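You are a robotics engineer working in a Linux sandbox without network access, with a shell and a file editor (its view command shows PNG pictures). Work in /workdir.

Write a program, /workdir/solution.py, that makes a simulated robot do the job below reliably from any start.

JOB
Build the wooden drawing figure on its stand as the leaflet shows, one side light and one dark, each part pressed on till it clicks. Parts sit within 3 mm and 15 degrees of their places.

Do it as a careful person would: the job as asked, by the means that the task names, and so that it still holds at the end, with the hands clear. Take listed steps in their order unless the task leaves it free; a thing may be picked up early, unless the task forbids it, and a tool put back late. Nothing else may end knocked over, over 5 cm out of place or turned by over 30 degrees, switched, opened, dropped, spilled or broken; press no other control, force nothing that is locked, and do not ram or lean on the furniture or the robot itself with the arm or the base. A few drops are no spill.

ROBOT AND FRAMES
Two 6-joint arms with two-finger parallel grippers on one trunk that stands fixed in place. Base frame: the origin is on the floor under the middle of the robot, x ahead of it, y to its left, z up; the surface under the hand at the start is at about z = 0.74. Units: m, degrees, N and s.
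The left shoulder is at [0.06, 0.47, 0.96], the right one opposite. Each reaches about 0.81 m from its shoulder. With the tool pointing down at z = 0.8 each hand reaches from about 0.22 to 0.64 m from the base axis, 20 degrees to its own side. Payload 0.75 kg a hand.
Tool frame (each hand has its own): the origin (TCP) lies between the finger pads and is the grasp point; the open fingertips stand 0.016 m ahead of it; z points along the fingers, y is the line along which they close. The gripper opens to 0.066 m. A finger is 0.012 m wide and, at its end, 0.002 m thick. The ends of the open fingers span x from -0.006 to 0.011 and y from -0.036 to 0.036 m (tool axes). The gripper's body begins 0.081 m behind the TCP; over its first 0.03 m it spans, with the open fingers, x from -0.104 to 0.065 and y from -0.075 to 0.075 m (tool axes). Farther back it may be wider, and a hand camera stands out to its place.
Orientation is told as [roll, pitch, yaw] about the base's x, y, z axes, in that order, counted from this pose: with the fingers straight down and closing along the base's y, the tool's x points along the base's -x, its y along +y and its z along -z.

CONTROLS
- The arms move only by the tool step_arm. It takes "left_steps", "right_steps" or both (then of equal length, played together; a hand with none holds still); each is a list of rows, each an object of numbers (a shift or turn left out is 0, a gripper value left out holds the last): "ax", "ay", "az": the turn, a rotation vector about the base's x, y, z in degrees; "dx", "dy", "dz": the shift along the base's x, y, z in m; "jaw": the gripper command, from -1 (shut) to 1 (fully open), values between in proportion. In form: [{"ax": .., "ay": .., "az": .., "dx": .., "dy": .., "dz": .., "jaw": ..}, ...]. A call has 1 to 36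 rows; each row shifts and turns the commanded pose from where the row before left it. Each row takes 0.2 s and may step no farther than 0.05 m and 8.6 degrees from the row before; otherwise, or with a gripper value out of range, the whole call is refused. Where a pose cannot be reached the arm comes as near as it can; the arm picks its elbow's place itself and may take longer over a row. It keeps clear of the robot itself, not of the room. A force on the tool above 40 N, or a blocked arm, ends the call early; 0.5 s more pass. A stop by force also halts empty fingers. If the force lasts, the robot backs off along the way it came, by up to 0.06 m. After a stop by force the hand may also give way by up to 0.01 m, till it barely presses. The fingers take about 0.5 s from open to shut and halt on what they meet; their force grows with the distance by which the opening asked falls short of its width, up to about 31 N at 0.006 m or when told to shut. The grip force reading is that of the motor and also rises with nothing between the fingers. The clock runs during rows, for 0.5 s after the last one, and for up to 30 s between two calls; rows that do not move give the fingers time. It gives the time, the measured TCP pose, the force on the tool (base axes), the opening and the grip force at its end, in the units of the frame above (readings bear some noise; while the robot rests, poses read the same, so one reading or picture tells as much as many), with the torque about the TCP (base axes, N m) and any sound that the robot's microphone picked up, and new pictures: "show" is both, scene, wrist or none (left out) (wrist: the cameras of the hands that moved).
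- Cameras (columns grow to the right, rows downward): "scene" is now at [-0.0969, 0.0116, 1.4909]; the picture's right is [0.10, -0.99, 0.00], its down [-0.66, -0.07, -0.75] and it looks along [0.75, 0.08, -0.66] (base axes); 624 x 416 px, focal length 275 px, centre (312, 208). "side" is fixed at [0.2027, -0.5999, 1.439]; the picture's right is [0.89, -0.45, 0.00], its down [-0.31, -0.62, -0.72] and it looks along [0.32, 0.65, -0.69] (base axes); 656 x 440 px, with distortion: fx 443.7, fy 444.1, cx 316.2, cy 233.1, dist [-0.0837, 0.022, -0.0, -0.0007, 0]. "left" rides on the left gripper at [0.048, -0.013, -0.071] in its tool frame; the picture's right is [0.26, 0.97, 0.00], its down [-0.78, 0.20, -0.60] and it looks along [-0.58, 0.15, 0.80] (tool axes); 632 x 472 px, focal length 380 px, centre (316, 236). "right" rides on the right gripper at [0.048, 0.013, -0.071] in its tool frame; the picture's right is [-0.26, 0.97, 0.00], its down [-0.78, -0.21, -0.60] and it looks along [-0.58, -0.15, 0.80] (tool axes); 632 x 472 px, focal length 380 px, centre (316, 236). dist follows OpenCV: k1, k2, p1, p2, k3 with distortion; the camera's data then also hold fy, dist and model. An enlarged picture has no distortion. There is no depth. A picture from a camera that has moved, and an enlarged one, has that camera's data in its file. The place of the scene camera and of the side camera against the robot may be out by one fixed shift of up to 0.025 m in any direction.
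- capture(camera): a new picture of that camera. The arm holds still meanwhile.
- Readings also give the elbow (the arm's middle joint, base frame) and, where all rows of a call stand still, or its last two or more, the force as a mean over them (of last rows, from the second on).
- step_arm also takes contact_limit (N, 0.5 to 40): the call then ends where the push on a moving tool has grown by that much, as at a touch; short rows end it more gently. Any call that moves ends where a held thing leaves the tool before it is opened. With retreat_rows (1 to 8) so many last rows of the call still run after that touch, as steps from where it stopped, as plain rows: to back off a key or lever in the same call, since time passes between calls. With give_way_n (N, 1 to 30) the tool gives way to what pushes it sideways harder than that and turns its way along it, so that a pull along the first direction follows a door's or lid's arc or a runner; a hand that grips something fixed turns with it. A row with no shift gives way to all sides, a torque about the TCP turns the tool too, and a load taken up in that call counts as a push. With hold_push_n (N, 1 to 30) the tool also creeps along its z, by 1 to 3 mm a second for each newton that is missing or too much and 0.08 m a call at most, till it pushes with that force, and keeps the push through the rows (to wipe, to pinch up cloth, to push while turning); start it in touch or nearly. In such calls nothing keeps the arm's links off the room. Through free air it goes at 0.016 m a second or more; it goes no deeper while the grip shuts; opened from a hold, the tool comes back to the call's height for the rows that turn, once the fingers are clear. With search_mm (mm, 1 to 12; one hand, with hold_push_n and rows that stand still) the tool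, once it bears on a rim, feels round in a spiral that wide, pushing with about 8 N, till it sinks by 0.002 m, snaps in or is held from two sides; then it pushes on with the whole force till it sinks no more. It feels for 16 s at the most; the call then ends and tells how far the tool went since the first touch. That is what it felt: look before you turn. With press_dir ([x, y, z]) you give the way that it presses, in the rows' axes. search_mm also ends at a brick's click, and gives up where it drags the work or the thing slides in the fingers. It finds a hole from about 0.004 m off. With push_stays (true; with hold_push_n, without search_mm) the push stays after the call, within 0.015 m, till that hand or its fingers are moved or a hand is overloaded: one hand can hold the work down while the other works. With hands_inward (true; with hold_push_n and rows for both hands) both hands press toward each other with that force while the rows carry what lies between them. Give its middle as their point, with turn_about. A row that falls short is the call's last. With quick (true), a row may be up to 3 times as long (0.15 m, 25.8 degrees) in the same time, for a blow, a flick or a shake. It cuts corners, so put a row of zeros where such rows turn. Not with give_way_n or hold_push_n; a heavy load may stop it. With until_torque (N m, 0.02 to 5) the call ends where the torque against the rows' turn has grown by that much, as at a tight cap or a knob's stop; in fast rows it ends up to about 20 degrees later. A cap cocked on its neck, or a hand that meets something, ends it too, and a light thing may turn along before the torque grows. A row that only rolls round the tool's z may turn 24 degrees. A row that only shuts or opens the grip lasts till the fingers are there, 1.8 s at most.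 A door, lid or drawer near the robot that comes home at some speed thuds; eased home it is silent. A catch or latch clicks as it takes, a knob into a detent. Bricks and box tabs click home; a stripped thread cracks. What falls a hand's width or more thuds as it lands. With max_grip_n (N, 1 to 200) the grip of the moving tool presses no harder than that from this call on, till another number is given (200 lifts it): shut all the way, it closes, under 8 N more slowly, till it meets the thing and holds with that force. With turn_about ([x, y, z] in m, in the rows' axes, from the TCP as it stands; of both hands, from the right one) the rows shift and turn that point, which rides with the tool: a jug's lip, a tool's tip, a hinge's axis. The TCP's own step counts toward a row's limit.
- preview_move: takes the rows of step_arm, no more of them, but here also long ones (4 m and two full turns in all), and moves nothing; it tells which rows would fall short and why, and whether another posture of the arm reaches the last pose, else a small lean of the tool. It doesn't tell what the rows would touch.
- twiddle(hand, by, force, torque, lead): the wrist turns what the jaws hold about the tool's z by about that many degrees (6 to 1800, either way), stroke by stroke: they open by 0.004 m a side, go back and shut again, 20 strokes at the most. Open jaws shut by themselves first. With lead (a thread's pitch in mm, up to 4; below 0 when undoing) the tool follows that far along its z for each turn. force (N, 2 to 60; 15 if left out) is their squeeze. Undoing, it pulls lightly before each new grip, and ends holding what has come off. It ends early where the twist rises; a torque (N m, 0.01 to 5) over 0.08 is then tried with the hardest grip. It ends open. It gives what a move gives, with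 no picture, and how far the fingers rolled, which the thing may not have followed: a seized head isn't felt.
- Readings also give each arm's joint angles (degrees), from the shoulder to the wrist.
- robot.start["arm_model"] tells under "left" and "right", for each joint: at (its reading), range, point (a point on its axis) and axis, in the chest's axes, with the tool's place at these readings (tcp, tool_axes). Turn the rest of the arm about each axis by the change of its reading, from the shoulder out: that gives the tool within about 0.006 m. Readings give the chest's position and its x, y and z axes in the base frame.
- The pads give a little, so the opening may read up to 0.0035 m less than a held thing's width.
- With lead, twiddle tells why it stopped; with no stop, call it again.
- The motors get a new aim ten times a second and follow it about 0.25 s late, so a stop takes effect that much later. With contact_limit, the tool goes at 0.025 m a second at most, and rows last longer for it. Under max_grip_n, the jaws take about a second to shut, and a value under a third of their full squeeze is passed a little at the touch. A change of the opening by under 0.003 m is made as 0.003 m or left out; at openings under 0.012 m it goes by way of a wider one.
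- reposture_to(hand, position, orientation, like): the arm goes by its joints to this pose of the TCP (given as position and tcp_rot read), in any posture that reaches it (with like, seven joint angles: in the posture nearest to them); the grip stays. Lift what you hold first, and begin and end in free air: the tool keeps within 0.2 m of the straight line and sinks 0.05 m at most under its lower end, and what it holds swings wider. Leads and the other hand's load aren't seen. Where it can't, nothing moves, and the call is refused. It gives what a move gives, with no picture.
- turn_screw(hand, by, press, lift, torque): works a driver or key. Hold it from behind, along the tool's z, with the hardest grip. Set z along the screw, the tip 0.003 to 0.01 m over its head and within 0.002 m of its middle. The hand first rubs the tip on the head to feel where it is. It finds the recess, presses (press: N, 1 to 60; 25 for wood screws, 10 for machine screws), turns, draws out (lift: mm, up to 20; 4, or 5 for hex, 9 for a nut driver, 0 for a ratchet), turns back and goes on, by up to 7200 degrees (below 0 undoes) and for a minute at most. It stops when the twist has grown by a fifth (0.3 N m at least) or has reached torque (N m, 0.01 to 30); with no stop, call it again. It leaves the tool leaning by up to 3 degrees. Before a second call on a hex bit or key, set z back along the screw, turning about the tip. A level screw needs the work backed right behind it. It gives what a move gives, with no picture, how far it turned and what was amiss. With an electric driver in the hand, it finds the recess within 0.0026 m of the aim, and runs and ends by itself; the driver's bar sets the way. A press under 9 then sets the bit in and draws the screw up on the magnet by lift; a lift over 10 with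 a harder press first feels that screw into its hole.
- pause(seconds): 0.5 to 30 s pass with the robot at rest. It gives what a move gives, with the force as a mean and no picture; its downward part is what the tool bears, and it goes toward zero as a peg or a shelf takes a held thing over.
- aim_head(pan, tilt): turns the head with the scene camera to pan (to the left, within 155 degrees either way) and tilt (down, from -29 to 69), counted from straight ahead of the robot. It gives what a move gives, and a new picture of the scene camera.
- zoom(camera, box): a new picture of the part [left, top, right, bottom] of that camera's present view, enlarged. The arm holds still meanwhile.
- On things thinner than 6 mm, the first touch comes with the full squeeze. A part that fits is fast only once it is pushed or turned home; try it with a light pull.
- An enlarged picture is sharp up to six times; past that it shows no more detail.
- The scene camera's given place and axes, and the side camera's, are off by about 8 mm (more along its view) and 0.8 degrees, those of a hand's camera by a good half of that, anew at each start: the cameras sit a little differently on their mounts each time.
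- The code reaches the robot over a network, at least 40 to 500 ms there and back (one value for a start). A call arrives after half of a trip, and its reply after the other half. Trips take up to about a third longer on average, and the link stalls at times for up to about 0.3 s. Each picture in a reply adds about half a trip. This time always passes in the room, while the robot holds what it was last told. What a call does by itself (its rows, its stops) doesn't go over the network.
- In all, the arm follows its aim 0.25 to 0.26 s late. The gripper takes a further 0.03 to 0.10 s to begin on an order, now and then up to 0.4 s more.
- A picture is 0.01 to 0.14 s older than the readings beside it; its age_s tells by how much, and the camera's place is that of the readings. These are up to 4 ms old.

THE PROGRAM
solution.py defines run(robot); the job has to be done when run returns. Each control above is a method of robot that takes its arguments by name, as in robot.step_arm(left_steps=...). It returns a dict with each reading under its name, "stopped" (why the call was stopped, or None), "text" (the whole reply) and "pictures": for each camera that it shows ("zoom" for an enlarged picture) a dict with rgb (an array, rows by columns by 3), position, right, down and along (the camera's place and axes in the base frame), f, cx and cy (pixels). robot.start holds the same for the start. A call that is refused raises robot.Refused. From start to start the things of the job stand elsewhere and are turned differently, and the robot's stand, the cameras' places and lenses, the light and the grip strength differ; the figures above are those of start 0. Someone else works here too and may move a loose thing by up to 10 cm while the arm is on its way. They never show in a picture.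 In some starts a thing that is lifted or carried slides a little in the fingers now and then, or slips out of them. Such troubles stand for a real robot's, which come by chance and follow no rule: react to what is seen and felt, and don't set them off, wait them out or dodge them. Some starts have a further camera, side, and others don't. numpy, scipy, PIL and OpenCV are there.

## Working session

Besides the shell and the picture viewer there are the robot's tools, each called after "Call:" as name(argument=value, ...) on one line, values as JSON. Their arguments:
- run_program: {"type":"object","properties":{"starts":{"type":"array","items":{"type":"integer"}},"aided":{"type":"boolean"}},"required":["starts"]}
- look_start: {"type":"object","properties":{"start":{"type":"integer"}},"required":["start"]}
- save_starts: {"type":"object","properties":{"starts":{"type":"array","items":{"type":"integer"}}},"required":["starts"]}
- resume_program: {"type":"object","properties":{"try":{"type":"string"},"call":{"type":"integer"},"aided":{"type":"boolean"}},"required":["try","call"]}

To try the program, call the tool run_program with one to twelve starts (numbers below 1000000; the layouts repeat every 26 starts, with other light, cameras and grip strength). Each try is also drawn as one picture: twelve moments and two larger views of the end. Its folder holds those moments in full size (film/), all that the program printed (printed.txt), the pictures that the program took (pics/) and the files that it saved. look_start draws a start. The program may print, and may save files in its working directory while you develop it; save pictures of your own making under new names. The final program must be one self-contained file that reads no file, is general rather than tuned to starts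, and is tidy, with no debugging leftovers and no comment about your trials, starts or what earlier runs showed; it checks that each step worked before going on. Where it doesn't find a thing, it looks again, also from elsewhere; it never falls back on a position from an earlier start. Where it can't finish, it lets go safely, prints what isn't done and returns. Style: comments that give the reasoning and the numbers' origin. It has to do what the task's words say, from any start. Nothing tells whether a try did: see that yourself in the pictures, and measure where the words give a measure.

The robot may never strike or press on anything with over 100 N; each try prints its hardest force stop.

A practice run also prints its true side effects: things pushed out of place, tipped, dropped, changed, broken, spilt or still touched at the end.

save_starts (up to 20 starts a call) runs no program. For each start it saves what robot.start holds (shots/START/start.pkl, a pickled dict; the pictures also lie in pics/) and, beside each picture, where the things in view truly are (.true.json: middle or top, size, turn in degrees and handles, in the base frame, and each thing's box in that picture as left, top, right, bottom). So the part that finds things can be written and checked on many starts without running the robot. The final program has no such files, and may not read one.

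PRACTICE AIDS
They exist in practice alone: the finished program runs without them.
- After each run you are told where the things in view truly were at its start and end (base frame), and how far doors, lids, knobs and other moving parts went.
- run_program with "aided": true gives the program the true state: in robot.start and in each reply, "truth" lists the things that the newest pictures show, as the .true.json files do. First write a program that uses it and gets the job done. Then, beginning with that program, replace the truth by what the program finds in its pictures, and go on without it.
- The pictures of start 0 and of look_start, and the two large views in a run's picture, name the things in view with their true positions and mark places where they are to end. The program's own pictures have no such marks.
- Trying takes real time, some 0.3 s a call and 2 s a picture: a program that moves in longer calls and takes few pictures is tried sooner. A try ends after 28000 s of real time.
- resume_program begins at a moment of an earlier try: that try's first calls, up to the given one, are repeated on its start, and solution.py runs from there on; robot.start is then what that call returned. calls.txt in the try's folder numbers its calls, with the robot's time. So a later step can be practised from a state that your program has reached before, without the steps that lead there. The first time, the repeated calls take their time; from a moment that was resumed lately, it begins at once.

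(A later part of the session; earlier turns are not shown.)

```bash
cd /workdir && cat src/c_vision.py
```

```text
# ---------------------------------------------------------------------------
# Pictures and outline fitting
# ---------------------------------------------------------------------------

def ramp(value, low, high):
    return np.clip((value - low) / (high - low), 0, 1)


def woodness(rgb):
    """How much colours look like either wood.

    Both woods have red over blue by 0.45 to 0.7 (log); board, table, paper and gripper stay under
    0.3. Yellow things are told by their green, which is far over their blue.
    """
    r, g, b = np.moveaxis(np.log(rgb + 8), -1, 0)
    return ramp(r - b, 0.22, 0.42) * ramp(r - g, 0.02, 0.12) * ramp(g - b, 0.68, 0.55)


class View:
    """A picture with its camera. T is the camera's pose (x right, y down, z along)."""

    def __init__(self, picture):
        rot = np.column_stack([picture[k] for k in ("right", "down", "along")])
        self.T = pose(Rotation.from_matrix(rot).as_matrix(), picture["position"])
        self.f = picture["f"]
        # The given centre counts from the picture's corner, array indices from the first pixel's middle.
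        self.centre = np.array([picture["cx"], picture["cy"]]) - 0.5
        self.rgb = cv2.GaussianBlur(picture["rgb"].astype(np.float32), (0, 0), 0.8)
        self.size = np.array(self.rgb.shape[1::-1])
        self.wood = woodness(self.rgb).astype(np.float32)

    def project(self, points):
        """Pixels and depths of points."""
        local = apply(inv(self.T), points)
        depth = np.maximum(local[..., 2], 0.005)
        return local[..., :2] / depth[..., None] * self.f + self.centre, depth

    def ray(self, pixels):
        pixels = np.asarray(pixels, float)
        local = np.concatenate([(pixels - self.centre) / self.f, np.ones(pixels.shape[:-1] + (1,))], -1)
        return local @ self.T[:3, :3].T

    def on_plane(self, pixels, z):
        ray = self.ray(pixels)
        return self.T[:3, 3] + ray * ((z - self.T[2, 3]) / ray[..., 2:])

    def holds(self, pixels, border=0):
        return ((pixels > border) & (pixels < self.size - 1 - border)).all(-1)


def sample(image, pixels):
    pixels = pixels.astype(np.float32)
    return cv2.remap(image, pixels[..., 0], pixels[..., 1], cv2.INTER_LINEAR, borderMode=cv2.BORDER_REPLICATE)


class Hull:
    """The outline of one piece of a thing in a view."""

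    def __init__(self, view, thing, piece):
        self.thing, self.piece = thing, piece
        points = apply(thing.T, piece.points)
        pixels, depth = view.project(points)
        self.low, self.high = pixels.min(0), pixels.max(0)
        self.shows = depth.max() > 0.02 and (self.high > 0).all() and (self.low < view.size).all()
        self.ahead = depth.min() > 0.01
        self.index = cv2.convexHull(pixels.astype(np.float32), returnPoints=False)[:, 0]
        self.points, self.corners, self.depth = points[self.index], pixels[self.index], depth[self.index]
        self.edges = np.roll(self.corners, -1, 0) - self.corners
        self.normals = unit(self.edges[:, ::-1] * [1, -1])
        self.offsets = (self.normals * self.corners).sum(1)
        self.eye = apply(inv(thing.T), view.T[:3, 3])

    def outside(self, pixels):
        """How far pixels lie outside (below 0: inside)."""
        return (pixels @ self.normals.T - self.offsets).max(1)

    def hides(self, points):
        """Whether points that show within the outline lie behind every face that looks at the camera."""
        planes = self.piece.planes
        planes = planes[planes[:, :3] @ self.eye + planes[:, 3] > 0]
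        return (apply(inv(self.thing.T), points) @ planes[:, :3].T + planes[:, 3] < -0.05 * MM).all(1)

    def walk(self, spacing):
        """Points spaced evenly along the outline, with their edges' numbers and shares along these."""
        lengths = np.linalg.norm(np.roll(self.points, -1, 0) - self.points, axis=1)
        ends = np.cumsum(lengths)
        way = np.arange(spacing / 2, ends[-1], max(spacing, ends[-1] / 200))
        edge = np.searchsorted(ends, way)
        share = 1 - (ends[edge] - way) / lengths[edge]
        return self.points[edge] + share[:, None] * (np.roll(self.points, -1, 0) - self.points)[edge], edge, share


class Outline:
    """Points on the visible outlines of things in a view, one every 1.5 mm. Screens only hide."""

    def __init__(self, view, things, screens=()):
        self.view = view
        hulls = [Hull(view, thing, piece) for thing in [*things, *screens] for piece in thing.pieces]
        hulls = [hull for hull in hulls if hull.shows]
        found = [(np.zeros((0, 3)), np.zeros((0, 2)), np.zeros(0, int))]
        for k, hull in enumerate(hulls):
            if hull.thing in things and hull.ahead:
                places, edge, _ = hull.walk(1.5 * MM)
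                found.append((places, hull.normals[edge], np.full(len(edge), k)))
        places, normals, source = map(np.concatenate, zip(*found))
        stuff = np.array([hull.piece.stuff for hull in hulls] + [""])[source]
        owner = np.array([things.index(hull.thing) if hull.thing in things else -1 for hull in hulls] + [-1])[source]
        pixels, depth = view.project(places)
        keep = view.holds(pixels, 4)
        for k, hull in enumerate(hulls):
            # Edges within 0.7 mm of what may hide them can't be told from its own.
            margin = max(1.5, 0.7 * MM * view.f / hull.depth.mean()) * (2 if hull.thing in screens else 1)
            near = np.flatnonzero(keep & (source != k) & (pixels > hull.low - margin).all(1)
                                  & (pixels < hull.high + margin).all(1))
            if not len(near):
                continue
            out = hull.outside(pixels[near])
            own = owner[near] == (things.index(hull.thing) if hull.thing in things else -1)
            seam = own & (stuff[near] == hull.piece.stuff) & (hull.outside(pixels[near] + normals[near]) < 1)
            inside = places[near].copy()
            rim = out > -1
            if rim.any():
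                inward = unit(hull.corners.mean(0) - pixels[near[rim]]) * (out[rim, None] + 1.5) * 1.5
                inside[rim] = view.T[:3, 3] + view.ray(pixels[near[rim]] + inward) * depth[near[rim], None]
            keep[near[seam | ((out < np.where(own, 0, margin)) & hull.hides(inside))]] = False
        self.places, self.pixels, self.normals = places[keep], pixels[keep], normals[keep]
        self.stuff, self.owner, self.scale = stuff[keep], owner[keep], view.f / depth[keep]

    def edges(self, way):
        """How strong, and how like the expected one, an edge is at these distances (pixels) along each normal."""
        step = way[1] - way[0]
        inset, span = max(2, int(round(2 / step))), max(1, int(round(1 / step)))
        way = way[0] + np.arange(-inset, len(way) + inset) * step
        line = self.pixels[:, None] + way[None, :, None] * self.normals[:, None]
        side = self.normals[:, None, ::-1] * [1, -1] * max(1.2, step / 2)
        rgb = sum(sample(self.view.rgb, line + k * side) for k in (-1, 0, 1)) / 3
        wood = sample(self.view.wood, line)
        at = np.arange(inset, len(way) - inset)
        inner, outer = np.log(rgb[:, at - inset] + 8), np.log(rgb[:, at + inset] + 8)
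        strength = np.linalg.norm(rgb[:, at + span] - rgb[:, at - span], axis=2)
        strength /= (rgb[:, at - inset] + rgb[:, at + inset]).mean(2) / 2 + 30
        more = np.moveaxis(inner - outer, 2, 0)
        wood_in, wood_out = wood[:, at - inset], wood[:, at + inset]
        # Wood has to lie inside its edge, with something less red outside or, if it is dark, paler.
        wooden = wood_in * np.maximum(0.25, np.maximum(1 - wood_out, ramp(more[0] - more[2], 0.08, 0.25)))
        like = {"light": wooden * ramp(inner[..., 0], 3.9, 4.4),
                "dark": np.maximum(wooden * ramp(more[0], 1.0, 0.6), wood_in * ramp(-more[0], 0.2, 0.5)),
                "cream": ramp(more[2], 0.05, 0.25),
                "metal": 0.5 * (1 - 0.8 * wood_in),
                "black": ramp(-more[1], 0.15, 0.6) * ramp(inner[..., 1], 4.6, 4.2),
                "board": ramp(more[2] - more[1], 0.03, 0.1) * (1 - wood_out)}
        likeness = sum((self.stuff == stuff)[:, None] * value for stuff, value in like.items())
        return strength, cv2.blur(likeness.astype(np.float32), (3, 1))

    def find(self, reach):
        """The nearest fitting edge within reach (m) of each point: how far out it lies (m), and how sure that is."""
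        reach = np.maximum(reach * self.scale, 2.5)
        step = max(0.5, np.median(reach) / 14)
        way = np.arange(-1, 2 * int(np.median(reach) * 1.3 / step) + 2) * step
        way -= way.mean()
        strength, likeness = self.edges(way)
        rank = np.sqrt(strength) * likeness * np.exp(-0.5 * (way / reach[:, None]) ** 2)
        rows = np.arange(len(reach))
        best = rank[:, 1:-1].argmax(1) + 1
        sure = ramp(rank[rows, best], 0.04, 0.35)
        for _ in range(2):
            uphill = np.stack([strength[rows, best + k] for k in (-1, 0, 1)]).argmax(0) - 1
            best = np.clip(best + uphill, 1, len(way) - 2)
        before, peak, after = (strength[rows, best + k] for k in (-1, 0, 1))
        fine = np.clip(0.5 * (after - before) / np.maximum(2 * peak - before - after, 1e-6), -1, 1)
        return (way[best] + fine * step) / self.scale, sure * ramp(peak, 0.03, 0.12)

    def slopes(self):
        """How far the points move along their normals for each metre that they are shifted."""
        local = apply(inv(self.view.T), self.places)
        along = -(self.normals * local[:, :2]).sum(1) / local[:, 2]
        return np.column_stack([self.normals, along]) @ self.view.T[:3, :3].T


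class Slack:
    """One way in which poses may be wrong: the members move together about a hinge, by these sigmas."""

    def __init__(self, members, hinge, shifts, turns):
        self.members, self.hinge = members, hinge
        self.sigma = np.r_[np.broadcast_to(shifts, 3) * MM, np.broadcast_to(turns, 3) * DEG]
        self.used = np.zeros(6)

    def move(self, step):
        change = self.hinge @ shift(*step[:3]) @ turn(step[3:]) @ inv(self.hinge)
        for member in self.members:
            member.T = change @ member.T
        self.hinge = shift(*(self.hinge[:3, :3] @ step[:3])) @ self.hinge
        self.used += step


def fit(views, things, slacks, reaches, screens=()):
    """Takes up the slacks so that the things' outlines lie on the pictures' edges.

    Each round looks for edges within the next of the reaches (mm). Leaves in each thing the share
    of its outline that found its edge (score), and gives the covariance of the slacks.
    """
    prior = np.diag(np.concatenate([slack.sigma for slack in slacks]) ** -2)
    known = prior
    for reach in np.multiply(reaches, MM):
        rows = []
        for view in views:
            line = Outline(view, things, screens)
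            if not len(line.places):
                continue
            g = line.slopes()
            columns = []
            for slack in slacks:
                sign = np.array([thing in slack.members for thing in things])[line.owner] * 1.0 - (view in slack.members)
                lever = np.cross(line.places - slack.hinge[:3, 3], g)
                columns += [sign[:, None] * (part @ slack.hinge[:3, :3]) for part in (g, lever)]
            rows.append((np.hstack(columns), *line.find(reach), line.scale, line.owner))
        if not rows:
            break
        J, miss, sure, scale, owner = map(np.concatenate, zip(*rows))
        # Edges are good to 0.4 pixels and shapes to 0.15 mm, but their errors hold over three points or so.
        noise = np.hypot(0.4 / scale, 0.15 * MM)
        spread = np.maximum(reach / 3, 1.5 * noise)
        used = np.concatenate([slack.used for slack in slacks])
        step = np.zeros(len(used))
        for _ in range(4):
            weight = sure / (1 + ((miss - J @ step) / spread) ** 2) ** 2 / (3 * np.maximum(noise, reach / 6) ** 2)
            known = J.T @ (J * weight[:, None]) + prior
            step = np.linalg.solve(known, J.T @ (weight * miss) - prior @ used)
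        for slack, share in zip(slacks, step.reshape(-1, 6)):
            slack.move(share)
        agree = np.minimum(2 * sure, 1) * np.exp(-0.5 * ((miss - J @ step) / (2 * noise)) ** 2)
        for k, thing in enumerate(things):
            mine = owner == k
            thing.score, thing.seen = agree[mine].sum() / (mine.sum() + 3), mine.sum()
    return np.linalg.inv(known)


def search(view, things, screens, reach):
    """The shift across the view, up to reach (m), that lays the things' outlines best on wooden edges."""
    line = Outline(view, things, screens)
    wooden = np.flatnonzero((line.stuff == "light") | (line.stuff == "dark"))
    if len(wooden) < 15:
        return np.zeros(3)
    wooden = wooden[::len(wooden) // 400 + 1]
    # Work at about a pixel a millimetre.
    shrink = min(1.0, 1000 / np.median(line.scale[wooden]))
    scale = shrink * np.median(line.scale[wooden])
    rgb, wood = (cv2.resize(image, None, fx=shrink, fy=shrink, interpolation=cv2.INTER_AREA) for image in (view.rgb, view.wood))
    level = rgb.mean(2) + 30
    across, down = (cv2.Sobel(rgb, -1, k, 1 - k) / 4 for k in (1, 0))
    r = int(reach * scale) + 1
    total = np.zeros((2 * r + 1, 2 * r + 1), np.float32)
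    bins = np.round(np.arctan2(*line.normals[wooden].T[::-1]) / (np.pi / 6)).astype(int) % 12
    for k in set(bins):
        c, s = np.cos(k * np.pi / 6), np.sin(k * np.pi / 6)
        inner, outer = (cut(wood, (round(side * 2 * c), round(side * 2 * s)), wood.shape[::-1]) for side in (-1, 1))
        edge = np.minimum(np.linalg.norm(c * across + s * down, axis=2) / level, 0.25) * inner * (1 - 0.65 * outer)
        edge = np.pad(cv2.GaussianBlur(edge, (0, 0), 1.3), r + 1)
        for u, v in np.round((line.pixels[wooden[bins == k]] + 0.5) * shrink + 0.5).astype(int):
            total += edge[v:v + 2 * r + 1, u:u + 2 * r + 1]
    way = np.arange(-r, r + 1) / r
    v, u = np.unravel_index((total * np.exp(-0.3 * (way[:, None] ** 2 + way ** 2))).argmax(), total.shape)
    return view.T[:3, :2] @ (u - r, v - r) / scale


def cut(image, corner, size):
    """A window (column, row; width, height) of a map, with zeros beyond its border."""
    return cv2.warpAffine(image, np.float32([[1, 0, -corner[0]], [0, 1, -corner[1]]]), (int(size[0]), int(size[1])),
                          flags=cv2.INTER_NEAREST)
```

```bash
cd /workdir && cat src/d_arm.py
```

```text
# ---------------------------------------------------------------------------
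# The arms
# ---------------------------------------------------------------------------

# Link lengths, from robot.start["arm_model"]: elbow offset, upper arm, forearm, wrist to TCP.
ELBOW, UPPER, FORE, HAND = 0.0595, 0.3, 0.3, 0.1998
# Joint ranges less a margin. The wrist always bends the same way and the elbow never straightens,
# so that no path crosses a singular posture.
RANGES = np.radians([[-168, 168], [-95, 68.5], [27, 173], [-166, 166], [12, 121], [-166, 166]])
# The joints' stiffness (N m a radian), from how far they yield to a known load.
STIFFNESS = np.array([230, 185, 230, 60, 75, 40])
STROKE = 0.066


def axis_turns(axis, angles):
    """Rotation matrices about the y (1) or z (2) axis."""
    i, j = (axis + 1) % 3, (axis + 2) % 3
    out = np.zeros(np.shape(angles) + (3, 3))
    out[..., axis, axis] = 1
    out[..., i, i] = out[..., j, j] = np.cos(angles)
    out[..., j, i] = np.sin(angles)
    out[..., i, j] = -np.sin(angles)
    return out


class Arm:
    """One arm. Its commanded pose is tracked as joint angles (aim), beside the read ones (q)."""

    def __init__(self, robot, name):
        self.robot, self.name = robot, name
        self.side = 1 if name == "left" else -1
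        self.shoulder = np.add(robot.start["chest position"], robot.start["arm_model"][name]["point"][1])
        self.note(robot.start)
        self.aim, self.bias = self.q, np.zeros(3)
        # The camera's pose on the tool as it is given, and as it is measured.
        self.mount = self.camera = inv(self.T) @ View(robot.start["pictures"][name]).T
        # What the pictures add to the read pose: a shift (base axes) and a turn (tool axes).
        self.off, self.askew = np.zeros(3), np.eye(4)
        # The thing held, its pose in the tool's frame, its weight, and the tool's pose where it was taken.
        self.load, self.grip, self.weight, self.source = None, None, 0.0, None

    def note(self, reply):
        """Takes over this arm's readings."""
        key = self.name + "_"
        rot = Rotation.from_euler("xyz", reply[key + "tcp_rot"], degrees=True).as_matrix() * [-1, 1, -1]
        self.note_pose(pose(rot, reply[key + "position"]))
        self.opening = reply[key + "finger_gap"]
        self.force = np.array(reply.get(key + "mean force", reply[key + "force"]))
        return reply

    def note_pose(self, T):
        self.T, self.q = T, self.joints(T, anyhow=True)

    def where(self):
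        """Where the tool is believed to be."""
        return shift(*self.off) @ self.T @ self.askew

    def reading(self, T):
        """What the tool's pose reads when it is at T."""
        return shift(*-self.off) @ T @ inv(self.askew)

    def seen_at(self, T):
        self.off = T[:3, 3] - self.T[:3, 3]
        self.askew = turn(rotvec(inv(self.T) @ T))

    def links(self, q):
        """The elbows, wrists and tool poses at these joint angles."""
        q = np.moveaxis(np.asarray(q), -1, 0)
        rot = axis_turns(2, -self.side * q[0]) @ axis_turns(1, q[1])
        elbow = self.shoulder + rot @ [ELBOW, 0, UPPER]
        rot = rot @ axis_turns(1, q[2])
        wrist = elbow + rot[..., 2] * FORE
        rot = rot @ axis_turns(2, -self.side * q[3]) @ axis_turns(1, q[4]) @ axis_turns(2, -self.side * q[5])
        T = np.zeros(q.shape[1:] + (4, 4))
        T[..., :3, :3], T[..., :3, 3], T[..., 3, 3] = rot, wrist + rot[..., 2] * HAND, 1
        return elbow, wrist, T

    def tool(self, q):
        return self.links(q)[2]

    def cloud(self):
        """Points on hand, load and forearm."""
        pieces = [*HAND_BODY, *fingers(round(self.opening, 2))]
        corners = [piece.points for piece in pieces] + ([apply(self.grip, self.load.points[::20])] if self.load else [])
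        local = np.vstack([(points[:, None] * share + points * (1 - share)).reshape(-1, 3) for points in corners for share in (0.25, 0.5)])
        elbow, wrist, _ = self.links(self.q)
        around = np.vstack([np.eye(3), -np.eye(3)]) * 0.04
        local = local[np.unique(np.round(local / 0.012), axis=0, return_index=True)[1]]
        return np.vstack([apply(self.where(), local), (np.linspace(elbow, wrist, 12)[:, None] + around).reshape(-1, 3)])

    def joints(self, T, anyhow=False):
        """The joint angles for tool poses; NaN where they are out of range."""
        x, y, z = np.moveaxis(T[..., :3, 3] - HAND * T[..., :3, 2] - self.shoulder, -1, 0)
        upper, kink = np.hypot(ELBOW, UPPER), np.arctan2(ELBOW, UPPER)
        bend = np.arccos(np.clip((x * x + y * y + z * z - upper ** 2 - FORE ** 2) / (2 * upper * FORE), -1, 1))
        heading = np.arctan2(y, x)
        lift = np.arctan2(np.hypot(x, y), z) - np.arctan2(FORE * np.sin(bend), upper + FORE * np.cos(bend)) - kink
        rest = axis_turns(1, -lift - bend - kink) @ axis_turns(2, -heading) @ T[..., :3, :3]
        q = np.stack([-self.side * heading, lift, bend + kink,
                      -self.side * np.arctan2(rest[..., 1, 2], rest[..., 0, 2]),
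                      np.arccos(np.clip(rest[..., 2, 2], -1, 1)),
                      -self.side * np.arctan2(rest[..., 2, 1], -rest[..., 2, 0])], -1)
        inside = ((q >= RANGES[:, 0]) & (q <= RANGES[:, 1])).all(-1, keepdims=True)
        return q if anyhow else np.where(inside, q, np.nan)

    def jacobian(self, q):
        """The tool's shift and turn for each radian of each joint."""
        T = self.tool(q)
        near = self.tool(q + np.eye(6) * 1e-5)
        return np.array([np.r_[N[:3, 3] - T[:3, 3], rotvec(N @ inv(T))] for N in near]).T / 1e-5

    def lag(self, q, way, push=0.0):
        """How far the command has to lead each joint that comes to rest at q, going this way (-1, 0, 1).

        Gravity sags shoulder and elbow, and friction grows with the same load (both measured by
        stepping the joints to and fro). To push down with some newtons, the command leads further.
        """
        elbow, wrist, T = self.links(q)
        out = unit((wrist - self.shoulder) * [1, 1, 0])
        reach = (0.7 * wrist + 0.3 * T[:3, 3] - self.shoulder) @ out
        fore = (0.7 * wrist + 0.3 * T[:3, 3] - elbow) @ out
        levers = self.jacobian(q)[2]
        sag = np.array([0, -2.35 * reach, -1.9 * fore, 2.8 * levers[3], 2.3 * levers[4], 0])
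        play = np.array([0.3, 0.1 + 1.35 * reach, 0.2 + 1.1 * fore, 0.16, 0.14, 0.28])
        return (sag + way * play) * DEG + levers * (self.weight - push) / STIFFNESS

    def rows(self, path, pace):
        """Rows that take the command along straight lines in joint space."""
        out = []
        for q0, q1 in zip([self.aim] + path, path):
            probe = self.tool(np.linspace(q0, q1, 9))
            far, turned = 8 * np.max([gap(A, B) for A, B in zip(probe, probe[1:])], axis=0)
            count = int(max(far / 0.04, max(turned, np.abs(q1 - q0).max()) / (7 * DEG)) / pace) + 1
            poses = self.tool(np.linspace(q0, q1, count + 1))
            for A, B in zip(poses, poses[1:]):
                step = np.r_[B[:3, 3] - A[:3, 3], rotvec(B @ inv(A)) / DEG]
                out.append(dict(zip(("dx", "dy", "dz", "ax", "ay", "az"), step.tolist())))
        return out

    def step(self, rows, **options):
        return self.note(self.robot.step_arm(**{self.name + "_steps": rows}, **options))

    def drive(self, path, pace=1.0, **options):
        """Takes the command through these joint angles. Gives the last reply."""
        rows = self.rows(list(path), pace)
        self.aim = path[-1]
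        while True:
            reply = self.step(rows[:36], **options)
            rows = rows[36:]
            # A row that falls short ends the call, too, and leaves the command where the arm got to.
            if "out of reach" in reply["text"]:
                reply["stopped"] = "out of reach"
            if reply["stopped"]:
                self.aim = self.q + self.lag(self.q, 0)
            if reply["stopped"] or not rows:
                return reply

    def anchor(self, q):
        """Sets the command to q outright. Needed after calls that move it by themselves; in free air only."""
        T = self.tool(q)
        rot = Rotation.from_matrix(T[:3, :3] * [-1, 1, -1]).as_euler("xyz", degrees=True)
        self.note(self.robot.reposture_to(hand=self.name, position=T[:3, 3].tolist(), orientation=rot.tolist(),
                                          like=np.insert(q / DEG, 2, 0).tolist()))
        self.aim = q

    def glide(self, poses, pace=0.4, **options):
        """Goes through read poses that lie close together.

        A joint that turns back first has to take up its friction. That is done on the spot, or else
        the joints would set off one after the other and swing the tool some millimetres aside.
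        """
        path, q = [], self.q
        for T in poses:
            goal = self.joints(T, anyhow=True)
            way = (np.sign(goal - q) * (np.abs(goal - q) > 0.04 * DEG)).astype(int)
            lead = self.lag(goal, way)
            path += [q + lead, np.where(way, goal, q) + lead]
            q = goal
        reply = self.drive(path, pace, **options)
        self.last = way, goal
        return reply

    def reach(self, T, pace=0.4, **options):
        """Takes the tool to T, where it is believed to be, making up for the misses of the last such moves.

        Each call scatters by about 0.4 mm, so only half of a miss is taken for a steady one.
        """
        T = self.reading(T)
        reply = self.glide([shift(*self.bias) @ T], pace, **options)
        self.miss = self.T[:3, 3] - T[:3, 3]
        self.bias = np.clip(self.bias - 0.5 * self.miss, -1.5 * MM, 1.5 * MM)
        return reply

    def jaws(self, opening, **options):
        return self.step([{"jaw": float(np.clip(2 * opening / STROKE - 1, -1, 1))}], **options)
```

```bash
cd /workdir && cat src/e_survey.py
```

```text
# ---------------------------------------------------------------------------
# Finding things on the table
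# ---------------------------------------------------------------------------

# The part of the table that is searched (x and y ranges): all that the arms can reach.
AREA = np.array([[0.20, 0.80], [-0.56, 0.56]])
# How far a part's axis tilts from the upright when it lies; this follows from its taper.
LYING = {"shin": 87, "thigh": 86, "upper arm": 93, "forearm": 92, "hand": 98, "hips": 100, "chest": 86, "head": 78}
ROUND = ("shin", "thigh", "upper arm", "forearm", "head")


def rests(name):
    """The ways in which a part can rest, as poses with its middle over the origin. Upright is the last."""
    kind = kind_of(name)
    ways = [rx(LYING[kind] * DEG)] if kind in LYING else [ry(np.pi / 2), ry(-np.pi / 2)] if kind == "foot" else []
    if kind == "chest":
        ways.append(ways[0] @ rz(np.pi))
    thing = Thing(name, None)
    ways = [way @ shift(*-thing.middle) for way in ways + [np.eye(4)]]
    return [shift(0, 0, -apply(way, thing.points)[:, 2].min()) @ way for way in ways]


RESTS = {name: rests(name) for name in SHAPES}


class Board(Thing):
    """The board that the kit lies on. Its frame is at the middle of its top."""

    def __init__(self, T):
        across, along, thick = np.divide(BOARD, (2, 2, 1))
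        super().__init__("board", T, [box((-across, across), (-along, along), (-thick, 0), "board")])

    def inside(self, points):
        """How far points lie within its edges."""
        return (np.multiply(BOARD[:2], MM / 2) - np.abs(apply(inv(self.T), points)[..., :2])).min(-1)

    def floor(self, points):
        """The height of what lies under points. The step is spread over 8 mm, as places are no surer."""
        return TABLE + (FLOOR - TABLE) * ramp(self.inside(points), -1 * MM, 7 * MM)

    def bear(self, thing, eye):
        """Slides a thing along the line of sight till it rests on table or board; a picture hardly tells its distance."""
        way = unit(thing.centre - eye)
        for _ in range(3):
            points = apply(thing.T, thing.points)
            high = (points[:, 2] - self.floor(points)).min()
            thing.T = shift(*(way / -way[2] if way[2] < -0.4 else -UP) * high * 0.9) @ thing.T


def lying_slack(thing, shifts=4.0, turns=10.0):
    """A loose thing may be off in the table's plane; it may also lean on a pin or the board's edge."""
    return Slack([thing], shift(*thing.centre), (shifts, shifts, 0.4), (turns / 2, turns / 2, turns))


class TopView:
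    """Pictures from one standpoint, laid onto the table's plane at 1 mm a pixel (rows: x, columns: y)."""

    def __init__(self, views, screens=()):
        self.views, self.screens, self.eye = views, screens, views[0].T[:3, 3]
        xs, ys = (np.arange(low, high, MM) for low, high in AREA)
        self.grid = np.stack([*np.meshgrid(xs, ys, indexing="ij"), np.full((len(xs), len(ys)), FLOOR)], -1)
        self.rgb = np.zeros(self.grid.shape, np.float32)
        self.wood = np.zeros(self.grid.shape[:2], np.float32)
        self.seen = np.zeros(self.grid.shape[:2], bool)
        for view in views:
            pixels, depth = view.project(self.grid)
            shown = view.holds(pixels, 1) & (depth > 0.02)
            if not shown.any():
                continue
            rgb, wood = sample(view.rgb, pixels)[shown], sample(view.wood, pixels)[shown]
            # Brightness counts against table and board, which are the cool-coloured things.
            cool = rgb[:, 1] > rgb[:, 0]
            self.rgb[shown] = rgb / np.median(rgb[cool if cool.sum() > 500 else slice(None), 1])
            self.wood[shown] = wood
            self.seen |= shown
        for screen in screens:
            self.seen &= self.cover(screen) == 0
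        self.wood *= self.seen
        pale = ramp(self.rgb[..., 0], 0.9, 1.15)
        self.light, self.dark = self.wood * (0.5 + 0.5 * pale), self.wood * (1 - 0.9 * pale)

    def cells(self, points):
        """Where points show in the top view (column, row)."""
        drop = np.maximum(self.eye[2] - points[..., 2:], 0.01)
        flat = self.eye[:2] + (points[..., :2] - self.eye[:2]) * (self.eye[2] - FLOOR) / drop
        return np.clip((flat - AREA[:, 0]) / MM, -5000, 5000)[..., ::-1].astype(np.float32)

    def cover(self, thing, stuffs=("light", "dark", "black")):
        """The mask of what a thing covers."""
        return painted([self.cells(apply(thing.T, piece.points)) for piece in thing.pieces if piece.stuff in stuffs],
                       self.wood.shape)

    def shade(self, name):
        """The map of a part's wood. The other wood counts a little: light parts have shaded rims."""
        return self.wood if name in ("stand", "chest") else self.dark if "dark" in name else self.light

    def likeness(self, thing):
        """How much more of its wood lies within a thing's outline than in a ring around it."""
        clouds = [self.cells(apply(thing.T, piece.points)) for piece in thing.pieces if piece.stuff != "metal"]
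        corner, size = window(np.vstack(clouds), 6)
        weights = stamp(painted([cloud - corner for cloud in clouds], size[::-1]), 9)
        return (cut(self.shade(thing.name), corner, size) * weights).sum()

    def find_board(self):
        r, g, b = np.moveaxis(np.log(self.rgb + 0.05), -1, 0)
        blue = cv2.morphologyEx(((b > g - 0.01) & (b > r + 0.02) & self.seen).astype(np.uint8), cv2.MORPH_OPEN, np.ones((9, 9)))
        blue = cv2.resize(blue.astype(np.float32), None, fx=0.25, fy=0.25, interpolation=cv2.INTER_AREA) - 0.4
        found = []
        for yaw in np.arange(-30, 31, 2) * DEG:
            corners = apply(rz(yaw), np.multiply([(-1, -1, 0), (-1, 1, 0), (1, 1, 0), (1, -1, 0)], BOARD) / 8)[:, 1::-1]
            mask = np.zeros((201, 201), np.float32)
            cv2.fillConvexPoly(mask, np.round(corners + 100).astype(np.int32), 1)
            _, best, _, (column, row) = cv2.minMaxLoc(cv2.matchTemplate(np.pad(blue, 100), mask, cv2.TM_CCORR))
            found.append((best / mask.sum(), yaw, self.grid[4 * row + 2, 4 * column + 2]))
        best, yaw, middle = max(found, key=lambda entry: entry[0])
        return Board(shift(*middle) @ rz(yaw)) if best > 0.2 else None

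    def clutter(self, board, things):
        """Points on what is neither table, board nor part. White beyond the board is the standing leaflet."""
        r, g, b = np.moveaxis(np.log(self.rgb + 0.05), -1, 0)
        other = self.seen & ((g < r + 0.03) | (g > 0.4)) & (board.inside(self.grid) < -0.01)
        local = apply(inv(board.T), self.grid)
        for thing in things:
            other &= cv2.dilate(self.cover(thing), np.ones((13, 13))) == 0
        white = other & (g > 0.3) & (np.abs(r - b) < 0.3) & (local[..., 0] > 0.15) & (np.abs(local[..., 1]) < 0.42)
        points = []
        for mask, grow, heights in ((other, 35, (0.015, 0.035)), (white, 11, np.arange(0, 0.28, 0.015))):
            mask = cv2.morphologyEx(cv2.morphologyEx(mask.astype(np.uint8), cv2.MORPH_CLOSE, np.ones((5, 5))),
                                    cv2.MORPH_OPEN, np.ones((grow, grow)))[::12, ::12]
            if grow == 11:
                mask = mask & (np.cumsum(mask, 0) == 1)
            # The leaflet leans back by about a quarter of its height.
            points += [self.grid[::12, ::12][mask > 0] + (0.25 * height * (grow == 11), 0, height) for height in heights]
        return np.vstack(points)

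    def guesses(self, name, board, blob):
        """The best poses of a part within a blob (left, top, width, height, area), by masks at 2 mm a pixel."""
        middle = self.grid[blob[1] + blob[3] // 2, blob[0] + blob[2] // 2].copy()
        middle[2] = board.floor(middle)
        solid = [piece.points for piece in SHAPES[name] if piece.stuff in ("light", "dark")]
        found = []
        for way in RESTS[name]:
            alike = way[2, 2] > 0.9 and kind_of(name) in ROUND + ("stand",)
            yaws = np.arange(0, 360, 360 if alike else 12) * DEG
            clouds = [self.cells(apply(way, points) @ axis_turns(2, -yaws) + middle) / 2 for points in solid]
            corner, size = window(np.concatenate(clouds, 1).reshape(-1, 2), 3)
            room = np.maximum(blob[2:4] // 2 - size // 3, 8) + size
            start = (blob[:2] + blob[2:4] // 2) // 2 - room // 2
            shade = cv2.resize(cut(self.shade(name), 2 * start, 2 * room), tuple(room), interpolation=cv2.INTER_AREA)
            tried = []
            for k, yaw in enumerate(yaws):
                mask = painted([cloud[k] - corner for cloud in clouds], size[::-1])
                if 4 * mask.sum() > 2.2 * blob[4]:
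                    continue
                _, best, _, at = cv2.minMaxLoc(cv2.matchTemplate(shade, stamp(mask, 5), cv2.TM_CCORR))
                tried.append((best, yaw, middle + np.r_[(start + at - corner)[::-1] * 2 * MM, 0]))
            # A part looks much alike from several sides: keep the best pose of each quarter turn.
            while tried:
                best, yaw, at = max(tried, key=lambda entry: entry[0])
                found.append((best, name, at, shift(*at) @ rz(yaw) @ way))
                tried = [entry for entry in tried if np.cos(entry[1] - yaw) < 0.3]
        return [entry for entry in found if entry[0] > 0.3]

    def turn_stand(self, stand):
        """Turns the stand so that its prints lie on the palest and the darkest patch."""
        spots = np.array([(x, y, 18) for x in (-LEGS, LEGS) for y in range(-28, 10, 4)]) * MM

        def contrast(T):
            cream, dark = sample(self.rgb, self.cells(apply(T, spots))[None]).reshape(2, -1, 3)
            return cream[:, 2].mean() - dark[:, 0].mean()
        stand.T = max((stand.T @ rz(yaw * DEG) for yaw in range(0, 360, 5)), key=contrast)

    def judge(self, thing, board, known, reaches):
        """Fits a guess and gives its merit: up to 1 for its edges, up to 1 for its mask, less for leaning."""
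        views = [view for view in self.views if view.holds(view.project(thing.centre)[0], -60)]
        near = [other for other in known if np.linalg.norm(other.centre - thing.centre) < 0.12]
        fit(views, [thing], [lying_slack(thing)], reaches, [*near, *self.screens])
        board.bear(thing, self.eye)
        lean = min(angle(thing.T[2, :3], way[2, :3]) for way in RESTS[thing.name])
        thing.merit = thing.score + self.likeness(thing) - 0.25 * lean
        return thing.merit

    def find(self, names, board, known=(), near=None):
        """Finds these things among the wooden blobs (near a point, if given), apart from the things known."""
        taken = np.zeros(self.wood.shape, np.uint8)
        for thing in known:
            taken |= self.cover(thing)
        free = ((self.wood > 0.5) & (cv2.dilate(taken, np.ones((3, 3))) == 0)).astype(np.uint8)
        _, labels, blobs, _ = cv2.connectedComponentsWithStats(cv2.morphologyEx(free, cv2.MORPH_OPEN, np.ones((5, 5))))
        guesses = []
        for label, blob in enumerate(blobs):
            if label == 0 or blob[4] < 110 or blob[2:4].max() > 330:
                continue
            mine = labels == label
            if near is not None and np.linalg.norm(self.grid[mine] - near, axis=1).min() > 0.03:
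                continue
            pale = (self.light[mine] > self.dark[mine]).sum()
            for name in names:
                if (blob[4] - pale if "dark" in name else pale) > 80:
                    guesses += self.guesses(name, board, blob)
        # Only guesses that come near the best one for their spot are worth fitting, and few of them finely.
        rough = []
        merits, spots = np.array([g[0] for g in guesses]), np.array([g[2] for g in guesses])
        for best, name, at, T in guesses:
            if best > 0.78 * merits[np.linalg.norm(spots - at, axis=1) < 0.012].max():
                thing = Thing(name, T)
                if name == "stand":
                    self.turn_stand(thing)
                if self.judge(thing, board, known, (3.5, 2)) > 0.6:
                    rough.append(thing)
        merits, spots = np.array([t.merit for t in rough]), np.array([t.centre for t in rough])
        fine = [thing for thing, at in zip(rough, spots)
                if thing.merit > merits[np.linalg.norm(spots - at, axis=1) < 0.012].max() - 0.35
                and self.judge(thing, board, known, (2, 1.5, 1)) > 1.0]
        chosen = {}
        for thing in sorted(fine, key=lambda thing: -thing.merit):
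            mask = self.cover(thing)
            if thing.name not in chosen and (mask & taken).sum() < 0.3 * mask.sum():
                chosen[thing.name] = thing
                taken |= mask
        return chosen


def painted(clouds, shape):
    """The mask of the convex hulls of these clouds of pixels."""
    mask = np.zeros(shape, np.uint8)
    for cloud in clouds:
        cv2.fillConvexPoly(mask, np.round(cv2.convexHull(cloud.astype(np.float32)) * 8).astype(np.int32), 1, shift=3)
    return mask


def window(cloud, margin):
    corner = np.floor(cloud.min(0)).astype(int) - margin
    return corner, np.ceil(cloud.max(0)).astype(int) + margin + 1 - corner


def stamp(mask, width):
    """Weights that give the mean within a mask less the mean in a ring around it."""
    ring = cv2.dilate(mask, np.ones((width, width))) - mask
    return mask * np.float32(1 / max(mask.sum(), 1)) - ring * np.float32(1 / max(ring.sum(), 1))


def level(views, board):
    """Corrects the scene camera's height and tilt by the board's known size."""
    # The camera may be off by a fixed 25 mm and a further 8 mm and 0.8 degrees.
    slacks = [Slack(views, shift(*views[0].T[:3, 3]), (0.01, 0.01, 16), (0.8, 0.8, 0.001)),
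              Slack([board], board.T, (30, 30, 0.01), (0.001, 0.001, 5))]
    fit(views, [board], slacks, (20, 15, 10, 6, 4, 3, 2))
```

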